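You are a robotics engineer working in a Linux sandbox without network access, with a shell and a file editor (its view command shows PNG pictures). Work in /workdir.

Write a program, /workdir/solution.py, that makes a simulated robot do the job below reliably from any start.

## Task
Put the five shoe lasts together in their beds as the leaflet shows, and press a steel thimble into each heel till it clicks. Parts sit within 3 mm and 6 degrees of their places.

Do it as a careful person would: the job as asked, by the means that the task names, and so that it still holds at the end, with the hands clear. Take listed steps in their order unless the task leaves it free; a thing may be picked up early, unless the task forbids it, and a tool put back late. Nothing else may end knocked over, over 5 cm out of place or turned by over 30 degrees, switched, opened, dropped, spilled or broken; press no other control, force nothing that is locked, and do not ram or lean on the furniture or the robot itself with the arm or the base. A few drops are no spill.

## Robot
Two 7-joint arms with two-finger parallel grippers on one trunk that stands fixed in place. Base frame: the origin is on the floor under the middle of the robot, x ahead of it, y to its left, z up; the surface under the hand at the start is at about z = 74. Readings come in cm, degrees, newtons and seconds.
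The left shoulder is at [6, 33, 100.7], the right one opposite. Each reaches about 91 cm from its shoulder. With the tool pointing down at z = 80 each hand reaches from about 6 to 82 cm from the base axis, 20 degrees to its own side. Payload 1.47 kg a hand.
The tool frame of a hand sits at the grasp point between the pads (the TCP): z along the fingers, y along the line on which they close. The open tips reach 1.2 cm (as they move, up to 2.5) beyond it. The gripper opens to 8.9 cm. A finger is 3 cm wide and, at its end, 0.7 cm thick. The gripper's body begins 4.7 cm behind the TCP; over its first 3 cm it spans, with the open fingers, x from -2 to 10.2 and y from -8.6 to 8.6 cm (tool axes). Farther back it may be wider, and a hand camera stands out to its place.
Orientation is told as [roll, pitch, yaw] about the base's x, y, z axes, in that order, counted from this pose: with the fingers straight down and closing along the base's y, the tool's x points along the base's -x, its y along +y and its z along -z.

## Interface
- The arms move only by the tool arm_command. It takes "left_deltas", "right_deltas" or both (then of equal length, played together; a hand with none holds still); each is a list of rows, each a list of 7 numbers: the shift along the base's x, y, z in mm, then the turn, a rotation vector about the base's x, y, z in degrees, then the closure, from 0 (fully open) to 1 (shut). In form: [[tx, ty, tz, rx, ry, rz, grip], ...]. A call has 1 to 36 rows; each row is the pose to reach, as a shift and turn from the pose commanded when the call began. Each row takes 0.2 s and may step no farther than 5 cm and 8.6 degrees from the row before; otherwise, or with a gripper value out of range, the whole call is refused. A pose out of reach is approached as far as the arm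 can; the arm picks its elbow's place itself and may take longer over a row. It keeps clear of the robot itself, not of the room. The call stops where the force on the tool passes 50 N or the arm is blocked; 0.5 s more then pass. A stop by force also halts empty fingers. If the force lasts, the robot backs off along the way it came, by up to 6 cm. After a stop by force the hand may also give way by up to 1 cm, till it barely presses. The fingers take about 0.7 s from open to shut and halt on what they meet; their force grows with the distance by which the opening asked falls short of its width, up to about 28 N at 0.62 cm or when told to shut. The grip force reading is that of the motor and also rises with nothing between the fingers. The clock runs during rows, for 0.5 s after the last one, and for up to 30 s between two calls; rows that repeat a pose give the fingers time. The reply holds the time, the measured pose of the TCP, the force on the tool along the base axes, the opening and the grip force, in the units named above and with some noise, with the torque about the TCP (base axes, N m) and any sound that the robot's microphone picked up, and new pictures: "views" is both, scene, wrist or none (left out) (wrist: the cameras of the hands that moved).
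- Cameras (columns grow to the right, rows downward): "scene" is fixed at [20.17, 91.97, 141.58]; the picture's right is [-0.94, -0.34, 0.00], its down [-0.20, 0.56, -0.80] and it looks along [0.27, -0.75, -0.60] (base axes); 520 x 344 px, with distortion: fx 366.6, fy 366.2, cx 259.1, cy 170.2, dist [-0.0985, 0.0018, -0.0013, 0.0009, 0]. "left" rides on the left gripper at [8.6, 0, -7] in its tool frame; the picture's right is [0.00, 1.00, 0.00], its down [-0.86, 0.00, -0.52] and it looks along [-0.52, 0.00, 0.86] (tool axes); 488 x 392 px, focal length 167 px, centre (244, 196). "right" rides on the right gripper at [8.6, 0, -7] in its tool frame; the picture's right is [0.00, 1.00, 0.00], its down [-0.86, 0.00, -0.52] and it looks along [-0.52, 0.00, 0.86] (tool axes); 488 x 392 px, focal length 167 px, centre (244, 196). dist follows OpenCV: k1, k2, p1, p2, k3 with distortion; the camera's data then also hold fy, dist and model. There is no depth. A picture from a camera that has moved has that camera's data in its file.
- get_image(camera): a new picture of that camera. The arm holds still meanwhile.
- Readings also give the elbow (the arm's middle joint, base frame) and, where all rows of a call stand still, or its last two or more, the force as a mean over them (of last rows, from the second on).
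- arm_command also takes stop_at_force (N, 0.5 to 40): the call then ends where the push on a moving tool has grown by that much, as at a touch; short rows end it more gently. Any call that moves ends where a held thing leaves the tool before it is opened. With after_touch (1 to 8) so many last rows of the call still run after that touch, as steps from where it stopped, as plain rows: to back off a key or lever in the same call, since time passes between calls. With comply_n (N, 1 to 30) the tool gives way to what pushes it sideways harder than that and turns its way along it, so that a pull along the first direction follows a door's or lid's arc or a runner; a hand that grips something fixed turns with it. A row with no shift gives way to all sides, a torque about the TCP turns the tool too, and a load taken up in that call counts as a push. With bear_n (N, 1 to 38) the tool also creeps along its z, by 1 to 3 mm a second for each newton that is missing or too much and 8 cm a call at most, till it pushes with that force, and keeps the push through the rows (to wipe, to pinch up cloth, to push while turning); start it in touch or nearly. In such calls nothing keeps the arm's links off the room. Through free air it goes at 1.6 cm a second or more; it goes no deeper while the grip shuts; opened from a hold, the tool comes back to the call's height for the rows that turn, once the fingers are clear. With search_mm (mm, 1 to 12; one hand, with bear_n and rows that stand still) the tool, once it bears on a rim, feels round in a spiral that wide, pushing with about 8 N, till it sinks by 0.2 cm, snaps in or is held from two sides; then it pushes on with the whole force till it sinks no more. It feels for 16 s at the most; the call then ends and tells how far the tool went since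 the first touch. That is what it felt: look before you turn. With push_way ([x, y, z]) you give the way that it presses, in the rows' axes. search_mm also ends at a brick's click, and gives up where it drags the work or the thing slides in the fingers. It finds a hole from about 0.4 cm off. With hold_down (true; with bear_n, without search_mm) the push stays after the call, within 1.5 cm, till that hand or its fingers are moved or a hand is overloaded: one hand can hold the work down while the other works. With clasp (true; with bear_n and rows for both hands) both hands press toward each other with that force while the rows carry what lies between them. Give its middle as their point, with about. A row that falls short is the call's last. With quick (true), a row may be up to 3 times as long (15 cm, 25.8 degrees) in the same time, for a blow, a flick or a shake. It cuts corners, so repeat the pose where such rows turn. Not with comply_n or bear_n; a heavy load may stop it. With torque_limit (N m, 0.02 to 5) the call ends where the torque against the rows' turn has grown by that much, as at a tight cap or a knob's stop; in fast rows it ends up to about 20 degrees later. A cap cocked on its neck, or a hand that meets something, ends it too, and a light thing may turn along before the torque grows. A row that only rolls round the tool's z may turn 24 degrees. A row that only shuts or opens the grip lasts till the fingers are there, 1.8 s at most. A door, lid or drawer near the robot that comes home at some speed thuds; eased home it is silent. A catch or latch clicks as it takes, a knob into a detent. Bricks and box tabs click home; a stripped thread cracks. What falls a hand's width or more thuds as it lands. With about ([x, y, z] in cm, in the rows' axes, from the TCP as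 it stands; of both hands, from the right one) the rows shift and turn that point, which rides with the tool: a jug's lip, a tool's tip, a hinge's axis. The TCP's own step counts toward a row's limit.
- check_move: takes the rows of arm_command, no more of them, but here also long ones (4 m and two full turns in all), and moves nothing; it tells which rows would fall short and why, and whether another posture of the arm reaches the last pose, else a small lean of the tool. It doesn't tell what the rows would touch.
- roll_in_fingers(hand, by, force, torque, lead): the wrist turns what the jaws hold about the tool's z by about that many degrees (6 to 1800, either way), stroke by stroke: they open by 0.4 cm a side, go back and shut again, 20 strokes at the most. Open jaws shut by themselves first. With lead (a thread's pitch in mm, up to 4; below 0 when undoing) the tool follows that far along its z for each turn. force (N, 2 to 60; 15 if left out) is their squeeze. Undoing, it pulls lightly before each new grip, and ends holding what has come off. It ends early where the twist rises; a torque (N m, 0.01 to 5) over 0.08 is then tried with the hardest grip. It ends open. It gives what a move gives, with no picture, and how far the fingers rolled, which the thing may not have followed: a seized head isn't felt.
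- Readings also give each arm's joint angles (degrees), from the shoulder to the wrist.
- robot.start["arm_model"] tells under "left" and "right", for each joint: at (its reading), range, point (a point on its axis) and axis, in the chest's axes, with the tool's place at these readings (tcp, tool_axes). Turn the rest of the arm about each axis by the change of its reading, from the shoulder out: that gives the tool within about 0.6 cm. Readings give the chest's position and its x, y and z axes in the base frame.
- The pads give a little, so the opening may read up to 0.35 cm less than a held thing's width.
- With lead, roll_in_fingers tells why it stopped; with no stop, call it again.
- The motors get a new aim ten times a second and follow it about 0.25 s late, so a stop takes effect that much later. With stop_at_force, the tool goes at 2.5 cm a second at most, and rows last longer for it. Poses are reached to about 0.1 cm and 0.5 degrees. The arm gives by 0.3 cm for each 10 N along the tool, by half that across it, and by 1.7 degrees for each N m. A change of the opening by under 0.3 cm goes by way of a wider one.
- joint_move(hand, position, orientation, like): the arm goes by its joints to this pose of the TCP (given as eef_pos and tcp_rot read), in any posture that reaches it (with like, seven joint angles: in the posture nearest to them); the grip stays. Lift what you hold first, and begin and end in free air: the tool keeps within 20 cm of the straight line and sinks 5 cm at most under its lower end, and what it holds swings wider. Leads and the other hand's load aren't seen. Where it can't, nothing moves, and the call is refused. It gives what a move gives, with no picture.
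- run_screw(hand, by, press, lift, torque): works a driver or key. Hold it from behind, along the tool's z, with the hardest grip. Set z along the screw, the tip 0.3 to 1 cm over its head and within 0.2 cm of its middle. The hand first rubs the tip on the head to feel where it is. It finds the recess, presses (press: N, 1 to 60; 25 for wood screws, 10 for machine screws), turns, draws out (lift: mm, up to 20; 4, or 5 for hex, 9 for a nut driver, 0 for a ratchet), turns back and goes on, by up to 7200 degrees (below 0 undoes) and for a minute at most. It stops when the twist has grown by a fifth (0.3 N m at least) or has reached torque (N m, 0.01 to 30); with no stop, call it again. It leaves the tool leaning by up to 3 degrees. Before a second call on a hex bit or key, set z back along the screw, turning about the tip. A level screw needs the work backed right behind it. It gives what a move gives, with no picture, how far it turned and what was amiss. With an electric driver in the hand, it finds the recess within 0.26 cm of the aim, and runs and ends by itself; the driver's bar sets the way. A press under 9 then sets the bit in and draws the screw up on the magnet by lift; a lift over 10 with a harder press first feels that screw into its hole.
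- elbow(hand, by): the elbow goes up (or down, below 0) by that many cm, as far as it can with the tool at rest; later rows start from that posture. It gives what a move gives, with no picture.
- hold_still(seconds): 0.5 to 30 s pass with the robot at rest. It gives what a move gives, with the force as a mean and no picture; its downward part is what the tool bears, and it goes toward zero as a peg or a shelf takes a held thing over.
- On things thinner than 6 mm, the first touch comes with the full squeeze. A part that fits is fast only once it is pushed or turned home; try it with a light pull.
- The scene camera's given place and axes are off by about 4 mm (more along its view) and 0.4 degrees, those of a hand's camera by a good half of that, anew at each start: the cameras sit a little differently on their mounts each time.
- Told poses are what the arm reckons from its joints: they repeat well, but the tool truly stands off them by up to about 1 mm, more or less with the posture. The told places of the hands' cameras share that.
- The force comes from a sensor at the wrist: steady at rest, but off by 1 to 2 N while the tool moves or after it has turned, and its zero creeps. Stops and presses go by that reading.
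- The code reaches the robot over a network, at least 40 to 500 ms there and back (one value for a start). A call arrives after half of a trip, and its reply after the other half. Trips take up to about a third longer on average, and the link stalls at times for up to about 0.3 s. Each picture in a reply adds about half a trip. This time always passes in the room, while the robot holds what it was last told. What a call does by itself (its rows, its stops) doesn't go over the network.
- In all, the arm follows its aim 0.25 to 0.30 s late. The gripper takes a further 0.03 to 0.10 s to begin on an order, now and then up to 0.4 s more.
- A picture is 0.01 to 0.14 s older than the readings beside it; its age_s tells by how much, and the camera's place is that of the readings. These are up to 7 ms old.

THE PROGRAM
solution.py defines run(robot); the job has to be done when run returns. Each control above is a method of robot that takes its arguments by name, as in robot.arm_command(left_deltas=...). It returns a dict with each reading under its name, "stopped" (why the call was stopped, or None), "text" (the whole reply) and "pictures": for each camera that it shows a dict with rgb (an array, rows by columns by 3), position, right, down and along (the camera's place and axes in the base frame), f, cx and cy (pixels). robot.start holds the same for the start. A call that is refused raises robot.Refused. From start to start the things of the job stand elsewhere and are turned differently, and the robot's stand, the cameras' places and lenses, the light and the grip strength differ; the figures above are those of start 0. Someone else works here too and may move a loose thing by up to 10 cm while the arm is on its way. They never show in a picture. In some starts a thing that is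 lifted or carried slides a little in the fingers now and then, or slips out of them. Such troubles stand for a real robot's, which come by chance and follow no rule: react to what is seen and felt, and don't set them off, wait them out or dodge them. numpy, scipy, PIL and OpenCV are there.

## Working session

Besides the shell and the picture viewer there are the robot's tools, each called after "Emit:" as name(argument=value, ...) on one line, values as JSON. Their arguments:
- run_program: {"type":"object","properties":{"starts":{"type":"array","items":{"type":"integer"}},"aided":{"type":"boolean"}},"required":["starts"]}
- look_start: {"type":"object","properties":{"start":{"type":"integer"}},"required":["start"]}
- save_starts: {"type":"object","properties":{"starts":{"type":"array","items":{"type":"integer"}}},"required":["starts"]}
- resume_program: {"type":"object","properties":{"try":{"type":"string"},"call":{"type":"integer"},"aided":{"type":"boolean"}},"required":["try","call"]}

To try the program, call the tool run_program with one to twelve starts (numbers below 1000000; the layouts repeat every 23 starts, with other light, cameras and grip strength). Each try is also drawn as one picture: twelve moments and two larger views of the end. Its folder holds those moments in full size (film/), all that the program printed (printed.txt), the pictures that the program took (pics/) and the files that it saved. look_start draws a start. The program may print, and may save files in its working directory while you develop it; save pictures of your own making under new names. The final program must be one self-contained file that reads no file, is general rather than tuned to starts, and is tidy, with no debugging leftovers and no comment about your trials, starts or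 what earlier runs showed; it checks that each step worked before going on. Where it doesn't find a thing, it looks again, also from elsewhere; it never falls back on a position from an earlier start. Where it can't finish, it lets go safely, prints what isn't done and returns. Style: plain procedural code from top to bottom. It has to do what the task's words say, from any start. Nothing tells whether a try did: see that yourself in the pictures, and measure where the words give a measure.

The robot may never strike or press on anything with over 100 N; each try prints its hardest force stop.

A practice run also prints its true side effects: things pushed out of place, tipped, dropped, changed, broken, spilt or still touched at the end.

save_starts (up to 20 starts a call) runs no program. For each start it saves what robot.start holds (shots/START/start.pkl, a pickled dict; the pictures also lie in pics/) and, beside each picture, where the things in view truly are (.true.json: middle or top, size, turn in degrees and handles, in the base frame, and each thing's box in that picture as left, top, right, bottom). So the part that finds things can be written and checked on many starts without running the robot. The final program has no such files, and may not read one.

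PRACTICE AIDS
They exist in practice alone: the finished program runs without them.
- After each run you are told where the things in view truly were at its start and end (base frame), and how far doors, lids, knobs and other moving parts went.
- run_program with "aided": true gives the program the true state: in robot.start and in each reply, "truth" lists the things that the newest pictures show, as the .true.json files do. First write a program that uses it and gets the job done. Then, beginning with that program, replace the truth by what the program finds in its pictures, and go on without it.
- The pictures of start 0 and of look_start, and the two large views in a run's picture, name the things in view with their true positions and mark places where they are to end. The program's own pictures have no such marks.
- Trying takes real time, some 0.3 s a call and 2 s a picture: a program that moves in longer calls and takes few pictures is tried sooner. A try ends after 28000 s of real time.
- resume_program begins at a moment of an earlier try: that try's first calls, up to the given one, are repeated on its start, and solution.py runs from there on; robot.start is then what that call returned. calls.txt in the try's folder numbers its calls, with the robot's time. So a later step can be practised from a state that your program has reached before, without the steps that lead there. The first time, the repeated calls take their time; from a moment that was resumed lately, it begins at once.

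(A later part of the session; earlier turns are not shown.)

```bash
cd /workdir; ls; wc -l src/*.py; cat /tmp/f.txt | tail -40; cat mk.sh; cat body_main.py
```

```text
D.pkl
D1.pkl
D2.pkl
ba.py
ba2.py
body.py
body_drop.py
body_main.py
body_x.py
devlib.py
e1.py
e2.py
export.py
export2.py
f.txt
forepart_fit2.pkl
h.txt
heel_fit2.pkl
lg.sh
lg2.sh
lib.py
mk.sh
mont.py
o1.txt
o2.txt
off.py
pics
plate0.py
plate_fit.pkl
plate_init.pkl
rep.py
runs
shape.py
shape2.py
shape_fit.pkl
shots
show.py
solution.py
solution_last_full.py
src
src_v1
src_v2
src_v3
src_v4
start0
swiv.py
t1.py
t10.py
t11.py
t12.py
t13.py
t2.py
t20.py
t21.py
t22.py
t23.py
t24.py
t25.py
t26.py
t27.py
t28.py
t29.py
t3.py
t30.py
t31.py
t32.py
t4.py
t5.py
t6.py
t7.py
t8.py
t9.py
top.py
truth.py
v
   304 src/a_base.py
   241 src/b_arm.py
   218 src/c_cam.py
   206 src/d_parts.py
    38 src/dev.py
   185 src/e_small.py
   146 src/f_plan.py
   240 src/g_survey.py
   527 src/h_work.py
  2105 total
0 0 [57.6  3. ] ok 4 tt l c34 >(55,32);
2 2 [62.6 -2. ] ok 4 yh r c41 >(66,-32);
4 4 [57.6  3. ] ok 3 
cat src/[a-z]_*.py > lib.py; cat lib.py src/dev.py body.py > solution.py
_new_job=new_job;JOB=[]
def new_job(robot):
    JOB.append(_new_job(Spy(robot)));JOB[0]['tag']='sweep';return JOB[0]
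_run=run
def run(robot):
    try:
        _run(robot)
    finally:
        job=JOB[0];dump(job);print(' '*1500)
        print('RESULT',undone(job),[t['tries'] for t in job['things']])
```

```bash
cd /workdir; cat src/a_base.py src/b_arm.py
```

```text
"""Put five shoe lasts together in their beds and press a thimble into each heel.

Lengths are in cm, angles in degrees, forces in N. Poses are 4 x 4 matrices in the base frame.
Both halves of a last share one frame: origin on the sole under the dovetail, x toward the toe, z up.
A thimble's frame has its origin in its foot and z toward its flange.
"""
import itertools

import cv2
import numpy as np
from scipy.interpolate import CubicSpline
from scipy.ndimage import gaussian_filter1d
from scipy.spatial.transform import Rotation

# ---------------------------------------------------------------- the robot

HANDS = ("left", "right")
OTHER = {"left": "right", "right": "left"}
SIDE = {"left": 1, "right": -1}
SHOULDER = {"left": np.array([6, 33, 100.7]), "right": np.array([6, -33, 100.7])}
UPPER_ARM, FOREARM, WRIST_OFFSET, HAND_LENGTH = 29.77, 35.1, 7.6, 24.68
UPPER_ARM_CRANK, FOREARM_CRANK = 10.16, 12.75
OPEN, EMPTY = 8.9, 0.6
CAMERA_MOUNT = np.array([[0, -0.85627, -0.51653, 8.57],
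                         [1, 0, 0, 0],
                         [0, -0.51653, 0.85627, -7.03],
                         [0, 0, 0, 1]])
X, Y, Z = np.eye(3)
POINT_DOWN = np.diag([-1.0, 1, -1, 1])

# ---------------------------------------------------------------- the bench

TABLE = 74.0
BED_FLOOR = TABLE + 1.2
PLATE_TOP = TABLE + 1.7
# The plate is screwed to the bench. Its frame is that of the middle last, and these are given in it.
PLATE_CORNERS = ((-9.2, -19.25), (10.95, 19.25))
BENCH_CORNERS = ((-23.6, -46.0), (38.0, 64.0))
WALL_Y = -55.0
BED_STEP = (0.265, -7.4, 0)
BED_GROWTH = np.array([0.0422, 0.0268])
BED_OUTLINE = np.array([
    (-6.59, 0.55), (-6.65, -0.26), (-6.35, -1.00), (-5.83, -1.60), (-5.13, -1.94), (-4.40, -2.12),
    (-3.65, -2.20), (-2.91, -2.22), (-2.16, -2.21), (-1.43, -2.15), (-0.70, -2.10), (0.04, -2.09),
    (0.77, -2.14), (1.50, -2.24), (2.22, -2.39), (2.93, -2.61), (3.66, -2.74), (4.41, -2.81),
    (5.16, -2.80), (5.90, -2.73), (6.64, -2.58), (7.36, -2.34), (8.04, -1.99), (8.65, -1.50),
    (9.11, -0.84), (9.14, -0.03), (8.68, 0.60), (8.15, 1.14), (7.54, 1.58), (6.90, 1.96),
    (6.21, 2.26), (5.51, 2.52), (4.78, 2.70), (4.04, 2.79), (3.29, 2.81), (2.54, 2.77),
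    (1.81, 2.68), (1.07, 2.60), (0.34, 2.49), (-0.39, 2.40), (-1.13, 2.34), (-1.86, 2.29),
    (-2.59, 2.26), (-3.33, 2.22), (-4.08, 2.19), (-4.83, 2.07), (-5.55, 1.79), (-6.17, 1.30)])
BLOCK_HEIGHT = 1.6
LEAFLET = np.array([(x, y, z) for x, z in [*np.linspace((-0.3, 0), (13.2, 26.5), 9), (19, 0)]
                    for y in np.linspace(21, -21, 12)])

# ---------------------------------------------------------------- the parts

COLOURS = ("yellow", "green", "orange", "blue", "red")  # sizes 21 to 25, beds from left to right
HUES = (46, 120, 22, 216, 2.5)
WOOD = len(COLOURS)
# Cross-sections of size 23: share of the length, middle y, bottom z, top z, half widths at SECTION_LEVELS.
SECTION_LEVELS = np.array([0, 0.07, 0.25, 0.5, 0.76, 0.94, 1])
SECTIONS = {
    "forepart": np.array([
        [0.000, 0.18, 0.00, 5.18, 1.84, 2.07, 2.15, 1.95, 1.62, 1.32, 1.19],
        [0.056, 0.20, 0.00, 5.39, 1.93, 2.07, 2.18, 2.00, 1.67, 1.36, 1.17],
        [0.206, 0.20, 0.00, 4.55, 2.05, 2.26, 2.37, 2.20, 1.78, 1.29, 0.97],
        [0.362, 0.07, 0.00, 3.45, 2.32, 2.53, 2.63, 2.46, 1.96, 1.38, 1.02],
        [0.539, -0.07, 0.02, 2.50, 2.36, 2.57, 2.63, 2.49, 2.00, 1.30, 0.88],
        [0.717, -0.24, 0.05, 2.09, 2.07, 2.20, 2.26, 2.14, 1.74, 1.21, 0.80],
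        [0.858, -0.37, 0.07, 1.84, 1.55, 1.63, 1.66, 1.56, 1.23, 0.82, 0.50],
        [0.953, -0.45, 0.08, 1.53, 0.89, 0.91, 0.94, 0.87, 0.69, 0.41, 0.21],
        [0.997, -0.43, 0.07, 1.15, 0.36, 0.39, 0.37, 0.34, 0.28, 0.18, 0.06],
        [1.008, -0.42, 0.07, 0.99, 0.19, 0.19, 0.19, 0.16, 0.13, 0.08, 0.03]]),
    "heel": np.array([
        [-1.005, 0.00, 0.00, 5.52, 0.25, 0.33, 0.38, 0.35, 0.24, 0.10, 0.05],
        [-0.996, 0.00, 0.00, 5.54, 0.44, 0.50, 0.53, 0.49, 0.36, 0.29, 0.25],
        [-0.948, 0.00, 0.00, 5.58, 0.96, 1.05, 1.12, 1.05, 0.87, 0.69, 0.64],
        [-0.852, 0.00, 0.00, 5.60, 1.45, 1.56, 1.67, 1.51, 1.23, 1.04, 0.95],
        [-0.702, 0.00, 0.00, 5.60, 1.74, 1.88, 1.96, 1.81, 1.52, 1.26, 1.15],
        [-0.495, 0.00, 0.00, 5.60, 1.84, 1.99, 2.07, 1.91, 1.60, 1.31, 1.19],
        [-0.250, 0.07, 0.00, 5.60, 1.84, 1.98, 2.07, 1.91, 1.62, 1.32, 1.20],
        [0.000, 0.19, 0.00, 5.60, 1.84, 2.05, 2.14, 1.95, 1.63, 1.33, 1.22]])}
LENGTH_SHARE = {"forepart": 0.58, "heel": 0.42}
TONGUE_DEPTH = 0.73
HEEL_HEIGHT = 5.6
HOLE_FROM_BACK = 2.58
THIMBLE_LENGTH, THIMBLE_RADIUS, FLANGE_RADIUS, FLANGE_THICKNESS, BORE_RADIUS = 2.8, 0.6, 0.8, 0.2, 0.42
# Centre of mass, and the directions that point down when the thing is at rest, upright first.
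CENTRES = {"forepart": (3.25, 0.05, 1.7), "heel": (-3.08, 0.04, 2.64), "thimble": (0, 0, 1.5)}
RESTS = {
    "forepart": ((0, 0, -1), (0.36, 0.73, 0.58), (0.19, -0.83, 0.52), (0.44, 0, 0.9), (-0.92, 0.39, 0),
                 (-0.88, -0.48, 0)),
    "heel": ((0, 0, -1), (-0.08, 0.98, 0.19), (0.03, -0.98, 0.19), (1, 0, 0), (0, 0, 1)),
    "thimble": ((0, 0, -1), (1, 0, -0.08), (0, 0, 1))}
# Ways to grip size 23: the point between the pads, the line on which they close, the width there,
# how far the fingers reach below the point, and a cost.
GRIPS = {
    "forepart": (((3.3, 0.05, 1.3), Y, 5.3, 0.6, 0), ((1.5, 0.2, 2.6), Y, 4.5, 0.6, 15),
                 ((6.2, -0.2, 1.05), 0.1 * X + 0.995 * Z, 2.4, 0.6, 30),
                 ((1.2, 0.2, 2.7), 0.545 * Y - 0.839 * Z, 6.3, 1, 20),
                 ((1.2, 0.2, 2.7), 0.545 * Y + 0.839 * Z, 6.3, 1, 20)),
    "heel": (((-2.6, 0.05, 1.5), Y, 4.35, 0.7, 0), ((-2.6, 0.05, 3.2), Y, 3.85, 0.7, 12),
             ((-3.2, 0, 3), X, 6.45, 1.2, 5), ((-2.6, 0.05, 2.8), Z, 5.6, 1.2, 30)),
    "thimble": (((0, 0, 2.7), Y, 1.6, 1.1, 0), ((0, 0, 2.7), Y, 1.6, 0.6, 8), ((0, 0, 1.4), Y, 1.4, 0.45, 10),
                ((0, 0, 1.4), Z, 2.8, 0.4, 10))}


# ---------------------------------------------------------------- geometry

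def norm(v):
    return np.linalg.norm(v, axis=-1)


def unit(v):
    return v / np.maximum(norm(v), 1e-9)[..., None]


def dot(a, b):
    return (a * b).sum(-1)


def across(v, axis):
    """The share of v that is square to the axis."""
    return v - dot(v, axis)[..., None] * axis


def angle_about(a, b, axis):
    return np.degrees(np.arctan2(dot(np.cross(a, b), axis), dot(a, b)))


def angle_between(a, b):
    return np.degrees(np.arccos(np.clip(dot(unit(a), unit(b)), -1, 1)))


def shift(v):
    v = np.asarray(v, float)
    pose = np.tile(np.eye(4), v.shape[:-1] + (1, 1))
    pose[..., :3, 3] = v
    return pose


def turn(vector):
    vector = np.asarray(vector, float)
    pose = shift(0 * vector)
    matrices = Rotation.from_rotvec(vector.reshape(-1, 3), degrees=True).as_matrix()
    pose[..., :3, :3] = matrices.reshape(vector.shape + (3,))
    return pose


def turn_onto(a, b):
    """The least turn that takes the direction a onto b."""
    axis = np.cross(a, b)
    return turn((unit(axis) if norm(axis) > 1e-6 else X) * angle_between(a, b))


def turn_between(a, b):
    """The rotation vector, in base axes, from pose a to pose b."""
    return Rotation.from_matrix(b[:3, :3] @ a[:3, :3].T).as_rotvec(degrees=True)


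def about(point, rotation):
    return shift(point) @ rotation @ shift(-np.asarray(point))


def place_of(pose):
    return pose[..., :3, 3]


def apply(pose, points):
    return np.asarray(points) @ pose[:3, :3].T + pose[:3, 3]


def apply_each(poses, points):
    return points @ np.swapaxes(poses[..., :3, :3], -1, -2) + place_of(poses)[..., None, :]


def at_height(xy, z):
    xy = np.asarray(xy, float)
    return np.concatenate([xy, np.zeros(xy.shape[:-1] + (1,)) + np.asarray(z)[..., None]], -1)


def grid(*axes):
    return np.stack(np.meshgrid(*axes, indexing="ij"), -1)


def box_corners(low, high):
    return np.array(list(itertools.product(*zip(low, high))), float)


def outline_normals(outline):
    tangent = unit(np.roll(outline, -1, -2) - np.roll(outline, 1, -2))
    return np.stack([tangent[..., 1], -tangent[..., 0]], -1)


# ---------------------------------------------------------------- shapes

def last_lofts(kind, size):
    """Rings of points, in order along x, for the body and, on a forepart, the tongue."""
    table = SECTIONS[kind]
    x = np.outer(table[:, 0], np.ones(7)) * (21 + size) / 1.5 * LENGTH_SHARE[kind]
    z = table[:, 2:3] + (table[:, 3:4] - table[:, 2:3]) * SECTION_LEVELS
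    flanks = []
    for side in (1, -1):
        flank = np.stack([x, (table[:, 1:2] + side * table[:, 4:]) * (5.2 + 0.15 * size) / 5.5, z], -1)
        for axis in (0, 1):
            count = flank.shape[axis]
            spline = CubicSpline(np.arange(count), flank, axis=axis, bc_type="natural")
            flank = spline(np.arange(0, count - 0.9, 0.5))
        flanks.append(flank[:, ::side])
    lofts = [np.concatenate(flanks, 1)]
    if kind == "forepart":
        heights = (0.37, 2.3, 4.5, 4.7, 4.7, 4.5, 2.3, 0.37)
        widths = (1, 1, 1, 0.2, -0.2, -1, -1, -1)
        lofts.append(np.array([[(depth, half * w, h) for w, h in zip(widths, heights)]
                               for depth, half in ((-TONGUE_DEPTH, 0.59), (0, 0.33))]))
    return lofts


def circle(radius, z, count=24):
    angles = np.linspace(0, 2 * np.pi, count, endpoint=False)
    return at_height(radius * np.stack([np.cos(angles), np.sin(angles)], -1), z)


def thimble_lofts():
    neck = THIMBLE_LENGTH - FLANGE_THICKNESS
    return [np.array([circle(THIMBLE_RADIUS, 0), circle(THIMBLE_RADIUS, neck)]),
            np.array([circle(FLANGE_RADIUS, neck), circle(FLANGE_RADIUS, THIMBLE_LENGTH)])]


def mesh_edges(lofts):
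    """One row for each directed edge: its two corners, its own face and the face across it."""
    faces, first = [], 0
    for loft in lofts:
        index = first + np.arange(loft[..., 0].size).reshape(loft.shape[:2])
        beside = np.roll(index, -1, 1)
        faces += list(np.stack([index[:-1], beside[:-1], beside[1:], index[1:]], -1).reshape(-1, 4))
        faces += [index[0, ::-1], index[-1]]
        first += index.size
    owner = {edge: i for i, face in enumerate(faces) for edge in zip(face, np.roll(face, -1))}
    return np.array([(a, b, face, owner[b, a]) for (a, b), face in owner.items()])


def new_thing(kind, size=None):
    """A forepart, heel or thimble whose pose is not known yet."""
    centre = np.array(CENTRES[kind], float)
    if kind == "thimble":
        name, size, lofts = "thimble", None, thimble_lofts()
    else:
        name, lofts = f"{COLOURS[size]} {kind}", last_lofts(kind, size)
        centre[0] *= (21 + size) / 23
    pieces = [lofts[0][:8], lofts[0][7:], lofts[1]] if kind == "forepart" else lofts
    return {"name": name, "kind": kind, "size": size, "centre": centre, "pose": None, "last_pose": None,
            "failed": [], "tries": 0,
            **dict.fromkeys(("seated", "plugged", "clicked", "shifted", "doubted", "missing"), False),
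            "points": np.concatenate([loft.reshape(-1, 3) for loft in lofts]),
            "edges": mesh_edges(lofts), "pieces": [piece.reshape(-1, 3) for piece in pieces]}


def hole_mouth(heel):
    return np.array([heel["points"][:, 0].min() + HOLE_FROM_BACK, 0, HEEL_HEIGHT])


def centre_of(thing):
    return apply(thing["pose"], thing["centre"])


def latest_pose(thing):
    return thing["last_pose"] if thing["pose"] is None else thing["pose"]


def part(job, kind, size):
    return next(thing for thing in job["things"] if (thing["kind"], thing["size"]) == (kind, size))


def other_half(job, thing):
    return part(job, "heel" if thing["kind"] == "forepart" else "forepart", thing["size"])


def joined(job, thing):
    """Whether the thing is a half of a last that hangs on the other half by the dovetail."""
    if thing["kind"] == "thimble" or other_half(job, thing)["pose"] is None:
        return False
    relative = np.linalg.inv(other_half(job, thing)["pose"]) @ thing["pose"]
    return (abs(place_of(relative)) < (0.8, 0.8, 5)).all() and norm(turn_between(np.eye(4), relative)) < 15


def thimbles(job):
    return [thing for thing in job["things"] if thing["kind"] == "thimble"]


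def bed_pose(job, size):
    return job["plate"] @ shift(np.multiply(BED_STEP, size - 2))


def bed_outlines():
    return np.array([BED_OUTLINE * (1 + BED_GROWTH * k) + np.multiply(BED_STEP[:2], k) for k in range(-2, 3)])


def depth_within(job, corners, points):
    """How far the points lie inside a rectangle of the plate's frame."""
    local = apply(np.linalg.inv(job["plate"]), points)[..., :2]
    return np.minimum(local - corners[0], corners[1] - local).min(-1)


# ---------------------------------------------------------------- kinematics, with the elbow up

def solve_arm(hand, poses):
    """For tool poses: joint angles, the reach to spare (below 0 if out of reach), elbow and wrist."""
    axis, shoulder = poses[..., :3, 2], SHOULDER[hand]
    hand_root = place_of(poses) - HAND_LENGTH * axis
    outward = unit(across((hand_root - shoulder) * (1, 1, 0), axis))
    for _ in range(14):
        wrist = hand_root - WRIST_OFFSET * outward
        span, ahead = norm(wrist - shoulder), unit(wrist - shoulder)
        above = unit(across(Z, ahead))
        dip = np.arccos(np.clip((span ** 2 + FOREARM ** 2 - UPPER_ARM ** 2) / (2 * span * FOREARM), -1, 1))
        dip = dip[..., None]
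        roll_dip = dip + np.radians(FOREARM_CRANK)
        forearm = np.cos(roll_dip) * ahead - np.sin(roll_dip) * above
        outward = unit(outward + unit(across(forearm, axis)))
    elbow = wrist - FOREARM * (np.cos(dip) * ahead - np.sin(dip) * above)
    heading = unit(ahead * (1, 1, 0))
    hinge, sign = np.cross(Z, heading), -SIDE[hand]
    joints = np.stack([
        sign * angle_about(X, heading, Z),
        angle_about(Z, elbow - shoulder, hinge) - UPPER_ARM_CRANK,
        0 * span,
        angle_about(elbow - shoulder, wrist - elbow, hinge) + UPPER_ARM_CRANK + FOREARM_CRANK,
        sign * angle_about(hinge, np.cross(forearm, axis), forearm),
        angle_between(forearm, axis),
        sign * angle_about(outward, poses[..., :3, 0], axis)], -1)
    usable = ((abs(joints[..., 6]) < 167) & (abs(joints[..., 5] - 72) < 54) & (abs(joints[..., 4]) < 120)
              & (angle_between(outward, across(forearm, axis)) < 3) & (span > 21))
    return joints, np.where(usable, UPPER_ARM + FOREARM - 0.5 - span, -10), elbow, wrist


def pose_of_joints(hand, joints):
    """The tool poses for rows of joint angles."""
    q = np.moveaxis(np.asarray(joints, float), -1, 0)[..., None]
    sign = -SIDE[hand]
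    return (shift(SHOULDER[hand]) @ turn(sign * q[0] * Z) @ turn(q[1] * Y) @ turn(sign * q[2] * Z)
            @ shift(apply(turn(UPPER_ARM_CRANK * Y), UPPER_ARM * Z)) @ turn(q[3] * Y)
            @ shift(apply(turn(-FOREARM_CRANK * Y), FOREARM * Z)) @ turn(sign * q[4] * Z) @ turn(q[5] * Y)
            @ shift((-WRIST_OFFSET, 0, HAND_LENGTH)) @ turn((sign * q[6] + 180) * Z))


def upright_tool(place, yaw):
    return shift(place) @ turn(yaw * Z) @ POINT_DOWN


# ---------------------------------------------------------------- clearance

def tip_reach(gap):
    """How far the fingertips stand beyond the TCP at this opening."""
    return np.sqrt(5.47 ** 2 - (gap / 2 - 0.95) ** 2) - 3.0


def hand_balls(gap):
    """Balls (x, y, z, radius) that cover the hand, in the tool frame. All but the fingers' are padded."""
    tip, half = tip_reach(gap), gap / 2
    balls = [(9.4, 0, -8.4, 2.4), (7, 0, -10, 1.6), (5, 0, -11.5, 1.6), (-4, 0, -9.3, 3), (-4, 0, -11.5, 3)]
    balls += [(0, 0, z, 5.2) for z in (-13.5, -17, -21, -25)]
    for side in (1, -1):
        balls += [(x, side * (half + 0.35), tip - 0.33, 0.37) for x in (-1.2, -0.6, 0, 0.6, 1.2)]
        balls += [(x, side * (half + 0.58), tip - up, 0.65) for x in (-1, 0, 1) for up in (1.3, 2.2, 3.1, 4)]
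        balls += [(0, side * (half + 0.6), tip - 5.4, 1.4), (0, side * (3.8 + 0.4 * gap), tip - 6.9, 1.7)]
        balls += [(0, side * y, z, r) for y in (1, 3) for z, r in ((-7, 2.5), (-10, 3.6))]
    return np.array(balls)


def solid(pose, points, pad=0.0):
    """A convex obstacle round the points: its bounding planes and its bounding ball."""
    normals = unit(np.array([n for n in itertools.product((-3, -1, 0, 1, 3), repeat=3)
                             if 3 in np.abs(n) and (0 in n or 1 not in np.abs(n))], float)) @ pose[:3, :3].T
    points = apply(pose, points)
    middle = (points.min(0) + points.max(0)) / 2
    return normals, (points @ normals.T).max(0) + pad, middle, norm(points - middle).max() + pad


def half_space(point, normal):
    return normal[None], np.array([dot(point, normal)]), point, np.inf


def obstacles(job, hand, without=()):
    """Everything that this hand must keep off, but for the things named. Bench and plate come first."""
    plate, (low, high) = job["plate"], PLATE_CORNERS
    found = [half_space(TABLE * Z, Z), solid(plate, box_corners((*low, -2), (*high, PLATE_TOP - BED_FLOOR))),
             half_space(apply(plate, WALL_Y * Y), plate[:3, 1]), solid(job["leaflet"], LEAFLET, 0.3), *job["clutter"]]
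    for thing in job["things"]:
        sunk = thing["kind"] == "thimble" and thing["seated"]
        if thing["pose"] is not None and not sunk and not any(thing is other for other in without):
            found += [solid(thing["pose"], piece) for piece in thing["pieces"]]
    if hand:
        found.append(solid(park_pose(OTHER[hand]), box_corners((-30, -9, -32), (11, 9, 18)), 1.0))
    return found


def ball_clearance(solids, centres, radii):
    """The least distance, up to 3 cm, from each row of balls to the solids."""
    radii = np.broadcast_to(radii, centres.shape[:-1]).ravel()
    flat = centres.reshape(-1, 3)
    squares = dot(flat, flat)
    least = np.full(len(flat), 3.0)
    for normals, offsets, middle, size in solids:
        near = np.flatnonzero(squares - 2 * flat @ middle + middle @ middle < (size + radii + 3) ** 2)
        if len(near):
            least[near] = np.minimum(least[near], (flat[near] @ normals.T - offsets).max(1) - radii[near])
    return least.reshape(centres.shape[:-1]).min(-1)


def hand_clearance(solids, poses, gap, load=None):
    """The clearance of the hand and its load (points in the tool frame) at each of the tool poses."""
    balls = hand_balls(gap)
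    if load is not None:
        balls = np.concatenate([balls, np.c_[load, np.full(len(load), 0.3)]])
    return ball_clearance(solids, apply_each(poses, balls[:, :3]), balls[:, 3])


def arm_clearance(solids, elbow, wrist):
    return ball_clearance(solids, np.stack([wrist, (wrist + elbow) / 2, elbow], -2), (8, 9, 10.5))


def clearance(solids, hand, poses, gap, load=None):
    return np.minimum(hand_clearance(solids, poses, gap, load), arm_clearance(solids, *solve_arm(hand, poses)[2:]))


# ---------------------------------------------------------------- moving

def note(job, reply):
    job["readings"].update({key: value for key, value in reply.items() if key != "pictures"})
    job["clicks"] += any(sound in str(reply.get("heard")) for sound in ("snap", "click"))
    return reply


def told_pose(job, hand):
    pose = shift(job["readings"][f"{hand}_eef_pos"])
    pose[:3, :3] = Rotation.from_euler("xyz", job["readings"][f"{hand}_tcp_rot"], degrees=True).as_matrix()
    return pose @ POINT_DOWN


def tool_pose(job, hand):
    return shift(job["arm_offset"][hand] + job["tool_offset"][hand]) @ told_pose(job, hand)


def finger_gap(job, hand):
    return float(np.clip(job["readings"][f"{hand}_finger_gap"], 0, OPEN))


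def send(job, hand, steps, **options):
    """Play rows of (shift, turn) with the present grip."""
    rows = [[float(v) for v in (*np.multiply(step[:3], 10), *step[3:], job["closure"][hand])] for step in steps]
    return note(job, job["robot"].arm_command(**{f"{hand}_deltas": rows}, **options))


def move_by(job, hand, way, rotation=(0, 0, 0), speed=12.0, **options):
    """A straight move that starts and ends softly."""
    count = int(np.clip(np.ceil(max(norm(way) / (0.2 * speed), norm(rotation) / 4)), 1, 34))
    shares = (1 - np.cos(np.pi * np.arange(1, count + 1) / count)) / 2
    return send(job, hand, np.outer(np.r_[shares, 1, 1], np.r_[way, rotation]), **options)


def move_to(job, hand, goal, **options):
    here = tool_pose(job, hand)
    return move_by(job, hand, place_of(goal) - place_of(here), turn_between(here, goal), **options)


def set_gap(job, hand, gap):
    job["closure"][hand] = float(np.clip(1 - gap / OPEN, 0, 1))
    return send(job, hand, np.zeros((1, 6)))


def drawn_back(hand, pose, distance):
    """The pose raised, and pulled in as far as the arm's reach asks."""
    inward = unit((SHOULDER[hand] - place_of(pose)) * (1, 1, 0))
    poses = shift(distance * (Z + np.outer(np.linspace(0, 1, 11), inward))) @ pose
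    return poses[np.argmax(solve_arm(hand, poses)[1] > 0.3)]


def routes(job, hand, goal, load, without):
    """Yields routes of poses to the goal, lowest first: by how much they lack room, the poses and their joints."""
    solids, tall_things = obstacles(job, hand, without), [half_space((TABLE + HEEL_HEIGHT - 0.6) * Z, Z)]
    here, gap = tool_pose(job, hand), finger_gap(job, hand)
    for rises in sorted(itertools.product((0, 3, 7, 11, 16), repeat=2), key=sum):
        route = np.array([drawn_back(hand, pose, rise) for pose, rise in zip((here, goal), rises) if rise] + [goal])
        joints, spare, _, _ = solve_arm(hand, route)
        if spare.min() > -0.3:
            stations = np.r_[[job["readings"][f"{hand}_joint angles"]], joints]
            poses = pose_of_joints(hand, np.concatenate([np.linspace(a, b, 50) for a, b in zip(stations, stations[1:])]))
            yield max(lack_of_room(clearance(solids, hand, poses, gap, load), poses, 0.8),
                      lack_of_room(clearance(tall_things, hand, poses, gap, load), poses, 0.4)), route, joints


def lack_of_room(room, poses, slope):
    """By how much a path falls short of room. It may have less only as it rises from its start or sinks to its end."""
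    needs = [room[end] - 0.3 + slope * norm(across(place_of(poses) - place_of(poses[end]), Z)) for end in (0, -1)]
    return (np.minimum(np.minimum(*needs), 1.5) - room).max()


def travel(job, hand, goal, load=None, without=()):
    """Go to a pose in free air by the joints, on the lowest clear route. Tells whether it got there."""
    gap = finger_gap(job, hand)
    for _ in range(3):
        least, stations = 1.0, []
        for lack, route, joints in routes(job, hand, goal, load, without):
            if lack < least:
                least, stations = lack, list(zip(route, joints))
            if lack <= 0:
                break
        if least > 0: say("ROUTE", least, place_of(tool_pose(job, hand)), place_of(goal))
        if stations and all(swing(job, hand, *station) and finger_gap(job, hand) > gap - 1 for station in stations):
            return True
        if finger_gap(job, hand) < gap - 1:
            break
        move_to(job, hand, drawn_back(hand, tool_pose(job, hand), 3), stop_at_force=10)
    return False


def swing(job, hand, goal, like, halvings=2):
    """One move by the joints, to the goal in the posture given. Where it is refused, it is made in halves."""
    place = place_of(goal) - job["arm_offset"][hand] - job["tool_offset"][hand]
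    angles = Rotation.from_matrix((goal @ POINT_DOWN)[:3, :3]).as_euler("xyz", degrees=True)
    try:
        note(job, job["robot"].joint_move(hand=hand, position=place.tolist(), orientation=angles.tolist(),
                                          like=like.tolist()))
    except job["robot"].Refused:
        middle = (like + job["readings"][f"{hand}_joint angles"]) / 2
        return (halvings > 0 and swing(job, hand, pose_of_joints(hand, middle), middle, halvings - 1)
                and swing(job, hand, goal, like, halvings - 1))
    return norm(place_of(tool_pose(job, hand)) - place_of(goal)) < 1.0


def park_pose(hand):
    return upright_tool(SHOULDER[hand] + (29, 0, 14), 180)


def park(job, hand):
    goal = park_pose(hand)
    return norm(place_of(tool_pose(job, hand)) - place_of(goal)) < 1.0 or travel(job, hand, goal)


def go(job, hand, goal, load=None, without=()):
    """Travel with the other arm out of the way."""
    return park(job, OTHER[hand]) and travel(job, hand, goal, load, without)
```

```bash
cd /workdir; cat src/f_plan.py
```

```text
# ---------------------------------------------------------------- planning grips

STAGING_COST = 35  # of setting a thing down on the way and gripping it anew
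RELEASE = 1.0  # how much the fingers open to let go
PITCHES = (0, -10, 10, -20, 20, -30, 30, -38, 38, -45, 45, -52, 52, -60, 60)
SKEWS = (0, -12, 12, -24, 24, -34, 34)
ROLLS = (0, -12, 12, -24, 24)
SLIDES = (0, -1, 1, -1.4, 1.4)  # of the pads along their width, for a thimble that lies against something
# Directions of a thing's own frame that may point down as it is let go, and which of them are neighbours.
DOWNS = np.concatenate([circle(np.sin(lean), -np.cos(lean), 30 if np.sin(lean) > 0.1 else 1)
                        for lean in np.linspace(0, np.pi, 19)])
NEIGHBOURS = DOWNS @ DOWNS.T > 0.97


def grip_poses(point, closing, pitch, width, under):
    """Tool poses, leaning about their closing lines, whose pads cover the point and reach so far below it."""
    down = unit(across(-Z, closing))
    level = np.cross(closing, down)
    poses = shift(0 * closing)
    poses[:, :3, :3] = np.stack([level, closing, down], -1)
    slope, lower = np.tan(np.radians(np.maximum(abs(pitch), 0.01))), np.where(pitch > 0, -1, 1)
    covered = np.minimum(under / slope, 3 * np.hypot(1, slope) - under * slope)
    corner = point + under * down + lower * level * (covered - under * slope) / 2
    corner -= down * np.maximum((width / 2 + 0.7) * abs(closing[:, 2:]) - 0.1 * width, 0) / -down[:, 2:]
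    return shift(corner) @ poses @ turn(pitch * Y) @ shift(-1.5 * lower * X - tip_reach(width) * Z)


def grip_options(thing):
    """Costs, widths, whether the pads meet the thing squarely, and tool poses of the ways to grip it."""
    options, pose, is_thimble = [], thing["pose"], thing["kind"] == "thimble"
    if is_thimble:
        pose = pose @ turn(angle_about(X, -pose[2, :3] * (1, 1, 0), Z) * Z)  # with its y level
    is_round = is_thimble and abs(pose[2, 2]) > 0.9
    stretch = np.ones(3) if is_thimble else 1 + np.r_[BED_GROWTH, 0] * (thing["size"] - 2)
    for point, line, width, under, cost in GRIPS[thing["kind"]]:
        point, width, line = apply(pose, point * stretch), width * norm(line * stretch), pose[:3, :3] @ line
        rolls = ROLLS[:1] if is_round else ROLLS[:3] if width < 3 else ROLLS
        slides = SLIDES if is_thimble else SLIDES[:1]
        choices = grid((1, -1), range(0, 180, 15) if is_round else SKEWS, rolls, PITCHES, slides)
        sign, skew, roll, pitch, slide = choices.reshape(-1, 5).T[..., None]
        closing = sign * apply_each(turn(skew * Z) @ turn(roll * unit(np.cross(line, Z))), line[None])[:, 0]
        usable = (abs(closing[:, 2]) < 0.66) & (pitch * slide == 0)[:, 0]
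        amiss = (abs(skew) * (not is_round) + 2.4 * abs(roll) + 15 * slide ** 2)[usable, 0]
        if usable.any():
            poses = grip_poses(point, closing[usable], pitch[usable], width, under) @ shift(slide[usable] * X)
            options.append((float(cost) + amiss, width + 0 * amiss, amiss == 0, poses))
    return [np.concatenate(column) for column in zip(*options)]


def posture_cost(solids, hand, paths):
    """The cost of each row of tool poses: it grows with their lean and near the end of the reach."""
    joints, spare, elbow, wrist = solve_arm(hand, paths)
    spare = spare.min(-1)
    usable = (spare > 0) & (np.ptp(joints[..., 6], axis=-1) < 60) & (arm_clearance(solids, elbow, wrist).min(-1) > 0.5)
    cost = (angle_between(paths[..., 0, :3, 2], -Z) / 12) ** 2 + 5 * np.maximum(2 - spare, 0)
    return np.where(usable, cost + np.maximum(abs(joints[..., 6]).max(-1) - 140, 0) / 2, np.inf)


def crowding_cost(solids, path, gap):
    """Grows as the hand comes near things. It may come near bench and plate, but not touch them."""
    if hand_clearance(solids[:2], path, gap).min() < 0.05:
        return np.inf
    room = hand_clearance(solids[2:], path, gap).min()
    return 6 / (min(room, 1.3) + 0.2) - 4 if room > 0.03 else np.inf


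def way_in(poses, distances):
    """Tool poses backed off along the fingers."""
    return poses[..., None, :, :] @ shift(np.outer(distances, -Z))


def way_up(poses, distances):
    return shift(np.outer(distances, Z)) @ poses[..., None, :, :]


def plan_put(solids, hand, grip, width, goals):
    """The cost of the best of the goal poses for a thing that is held so, and that pose."""
    paths = way_up(goals @ np.linalg.inv(grip), (0, 1, 2.5, 4.5, 6.5))
    costs = posture_cost(solids, hand, paths[:, ::4])
    least, best = np.inf, None
    for i in np.argsort(costs):
        if costs[i] < least:
            cost = costs[i] + crowding_cost(solids, paths[i], min(width + RELEASE, OPEN))
            if cost < least:
                least, best = cost, goals[i]
    return least, best


def plan_releases(thing, grips, widths):
    """For each grip and each of DOWNS, the cost of letting the thing go so and how far over the bench it is then.

    Also gives the directions that point down once it has settled. It costs least if it settles upright."""
    heights = ((thing["points"] - thing["centre"]) @ DOWNS.T).max(0)
    settled = np.where(NEIGHBOURS, heights, np.inf).argmin(1)
    for _ in range(5):
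        settled = settled[settled]
    rests = DOWNS[settled]
    work_left = (NEIGHBOURS * np.where(settled == 0, 0, 85 + 75 * rests[:, 2])).max(1)
    lifts = []
    for grip, width in zip(grips, widths):
        balls = np.concatenate([hand_balls(width), hand_balls(min(width + RELEASE, OPEN))])
        depths = (apply(np.linalg.inv(grip), balls[:, :3]) - thing["centre"]) @ DOWNS.T + balls[:, 3:]
        lifts.append(np.maximum(depths.max(0) + 0.1 - heights, 0))
    lifts, leans = np.array(lifts), angle_between(grips[:, None, 2, :3], DOWNS)
    may_topple = (settled == 0) & (thing["kind"] == "thimble")
    unrest = np.where(may_topple, 3, 0.7) * (angle_between(DOWNS, rests) + 25 * lifts)
    return np.where((lifts < 0.7) & (leans < 64), work_left + unrest + (leans / 12) ** 2, np.inf), lifts, rests


def plan_pick(job, thing, goals, limit=np.inf, staging_cost=STAGING_COST):
    """The cheapest grip, counting what it costs to bring the thing to one of the goals or to right it; or None."""
    costs, widths, square, poses = grip_options(thing)
    paths = way_in(poses, (0, 1, 2, 3.5, 5, 7))
    ends = np.concatenate([paths[:, ::5], way_up(poses, [3])], 1)
    solids = {hand: obstacles(job, hand, [thing]) for hand in HANDS}
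    if tipped(thing):
        costs += plan_releases(thing, np.linalg.inv(poses) @ thing["pose"], widths)[0].min(1)
        square[:] = False
    else:
        costs[~square] += staging_cost
    costs = np.array([costs + posture_cost(solids[hand], hand, ends) for hand in HANDS])
    for hand, failed in thing["failed"]:
        costs[HANDS.index(hand)] += 25 * (abs(poses - failed) < (0.4, 0.4, 0.4, 4)).all((1, 2))
    own = [solid(thing["pose"], piece) for piece in thing["pieces"]]
    best = None
    for side, i in zip(*np.unravel_index(np.argsort(costs, None), costs.shape)):
        if costs[side, i] >= limit:
            break
        hand = HANDS[side]
        cost, opening = min((costs[side, i] + crowding_cost(solids[hand] + own, paths[i], opening), opening)
                            for opening in np.minimum(widths[i] + np.array([1.2, 2, 3.2]), OPEN))
        if cost < limit and any(np.isinf(crowding_cost(solids[hand], poses[i][None], gap))
                                for gap in np.arange(widths[i], opening, 1.0)):
            continue
        onward = np.inf
        if cost < limit and square[i]:
            onward, _ = plan_put(solids[hand], hand, np.linalg.inv(poses[i]) @ thing["pose"], widths[i], goals)
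            cost += min(onward, staging_cost)
        if cost < limit:
            limit = cost
            best = {"cost": cost, "hand": hand, "pose": poses[i], "opening": opening, "width": widths[i],
                    "square": square[i], "direct": onward < staging_cost}
    return best
```

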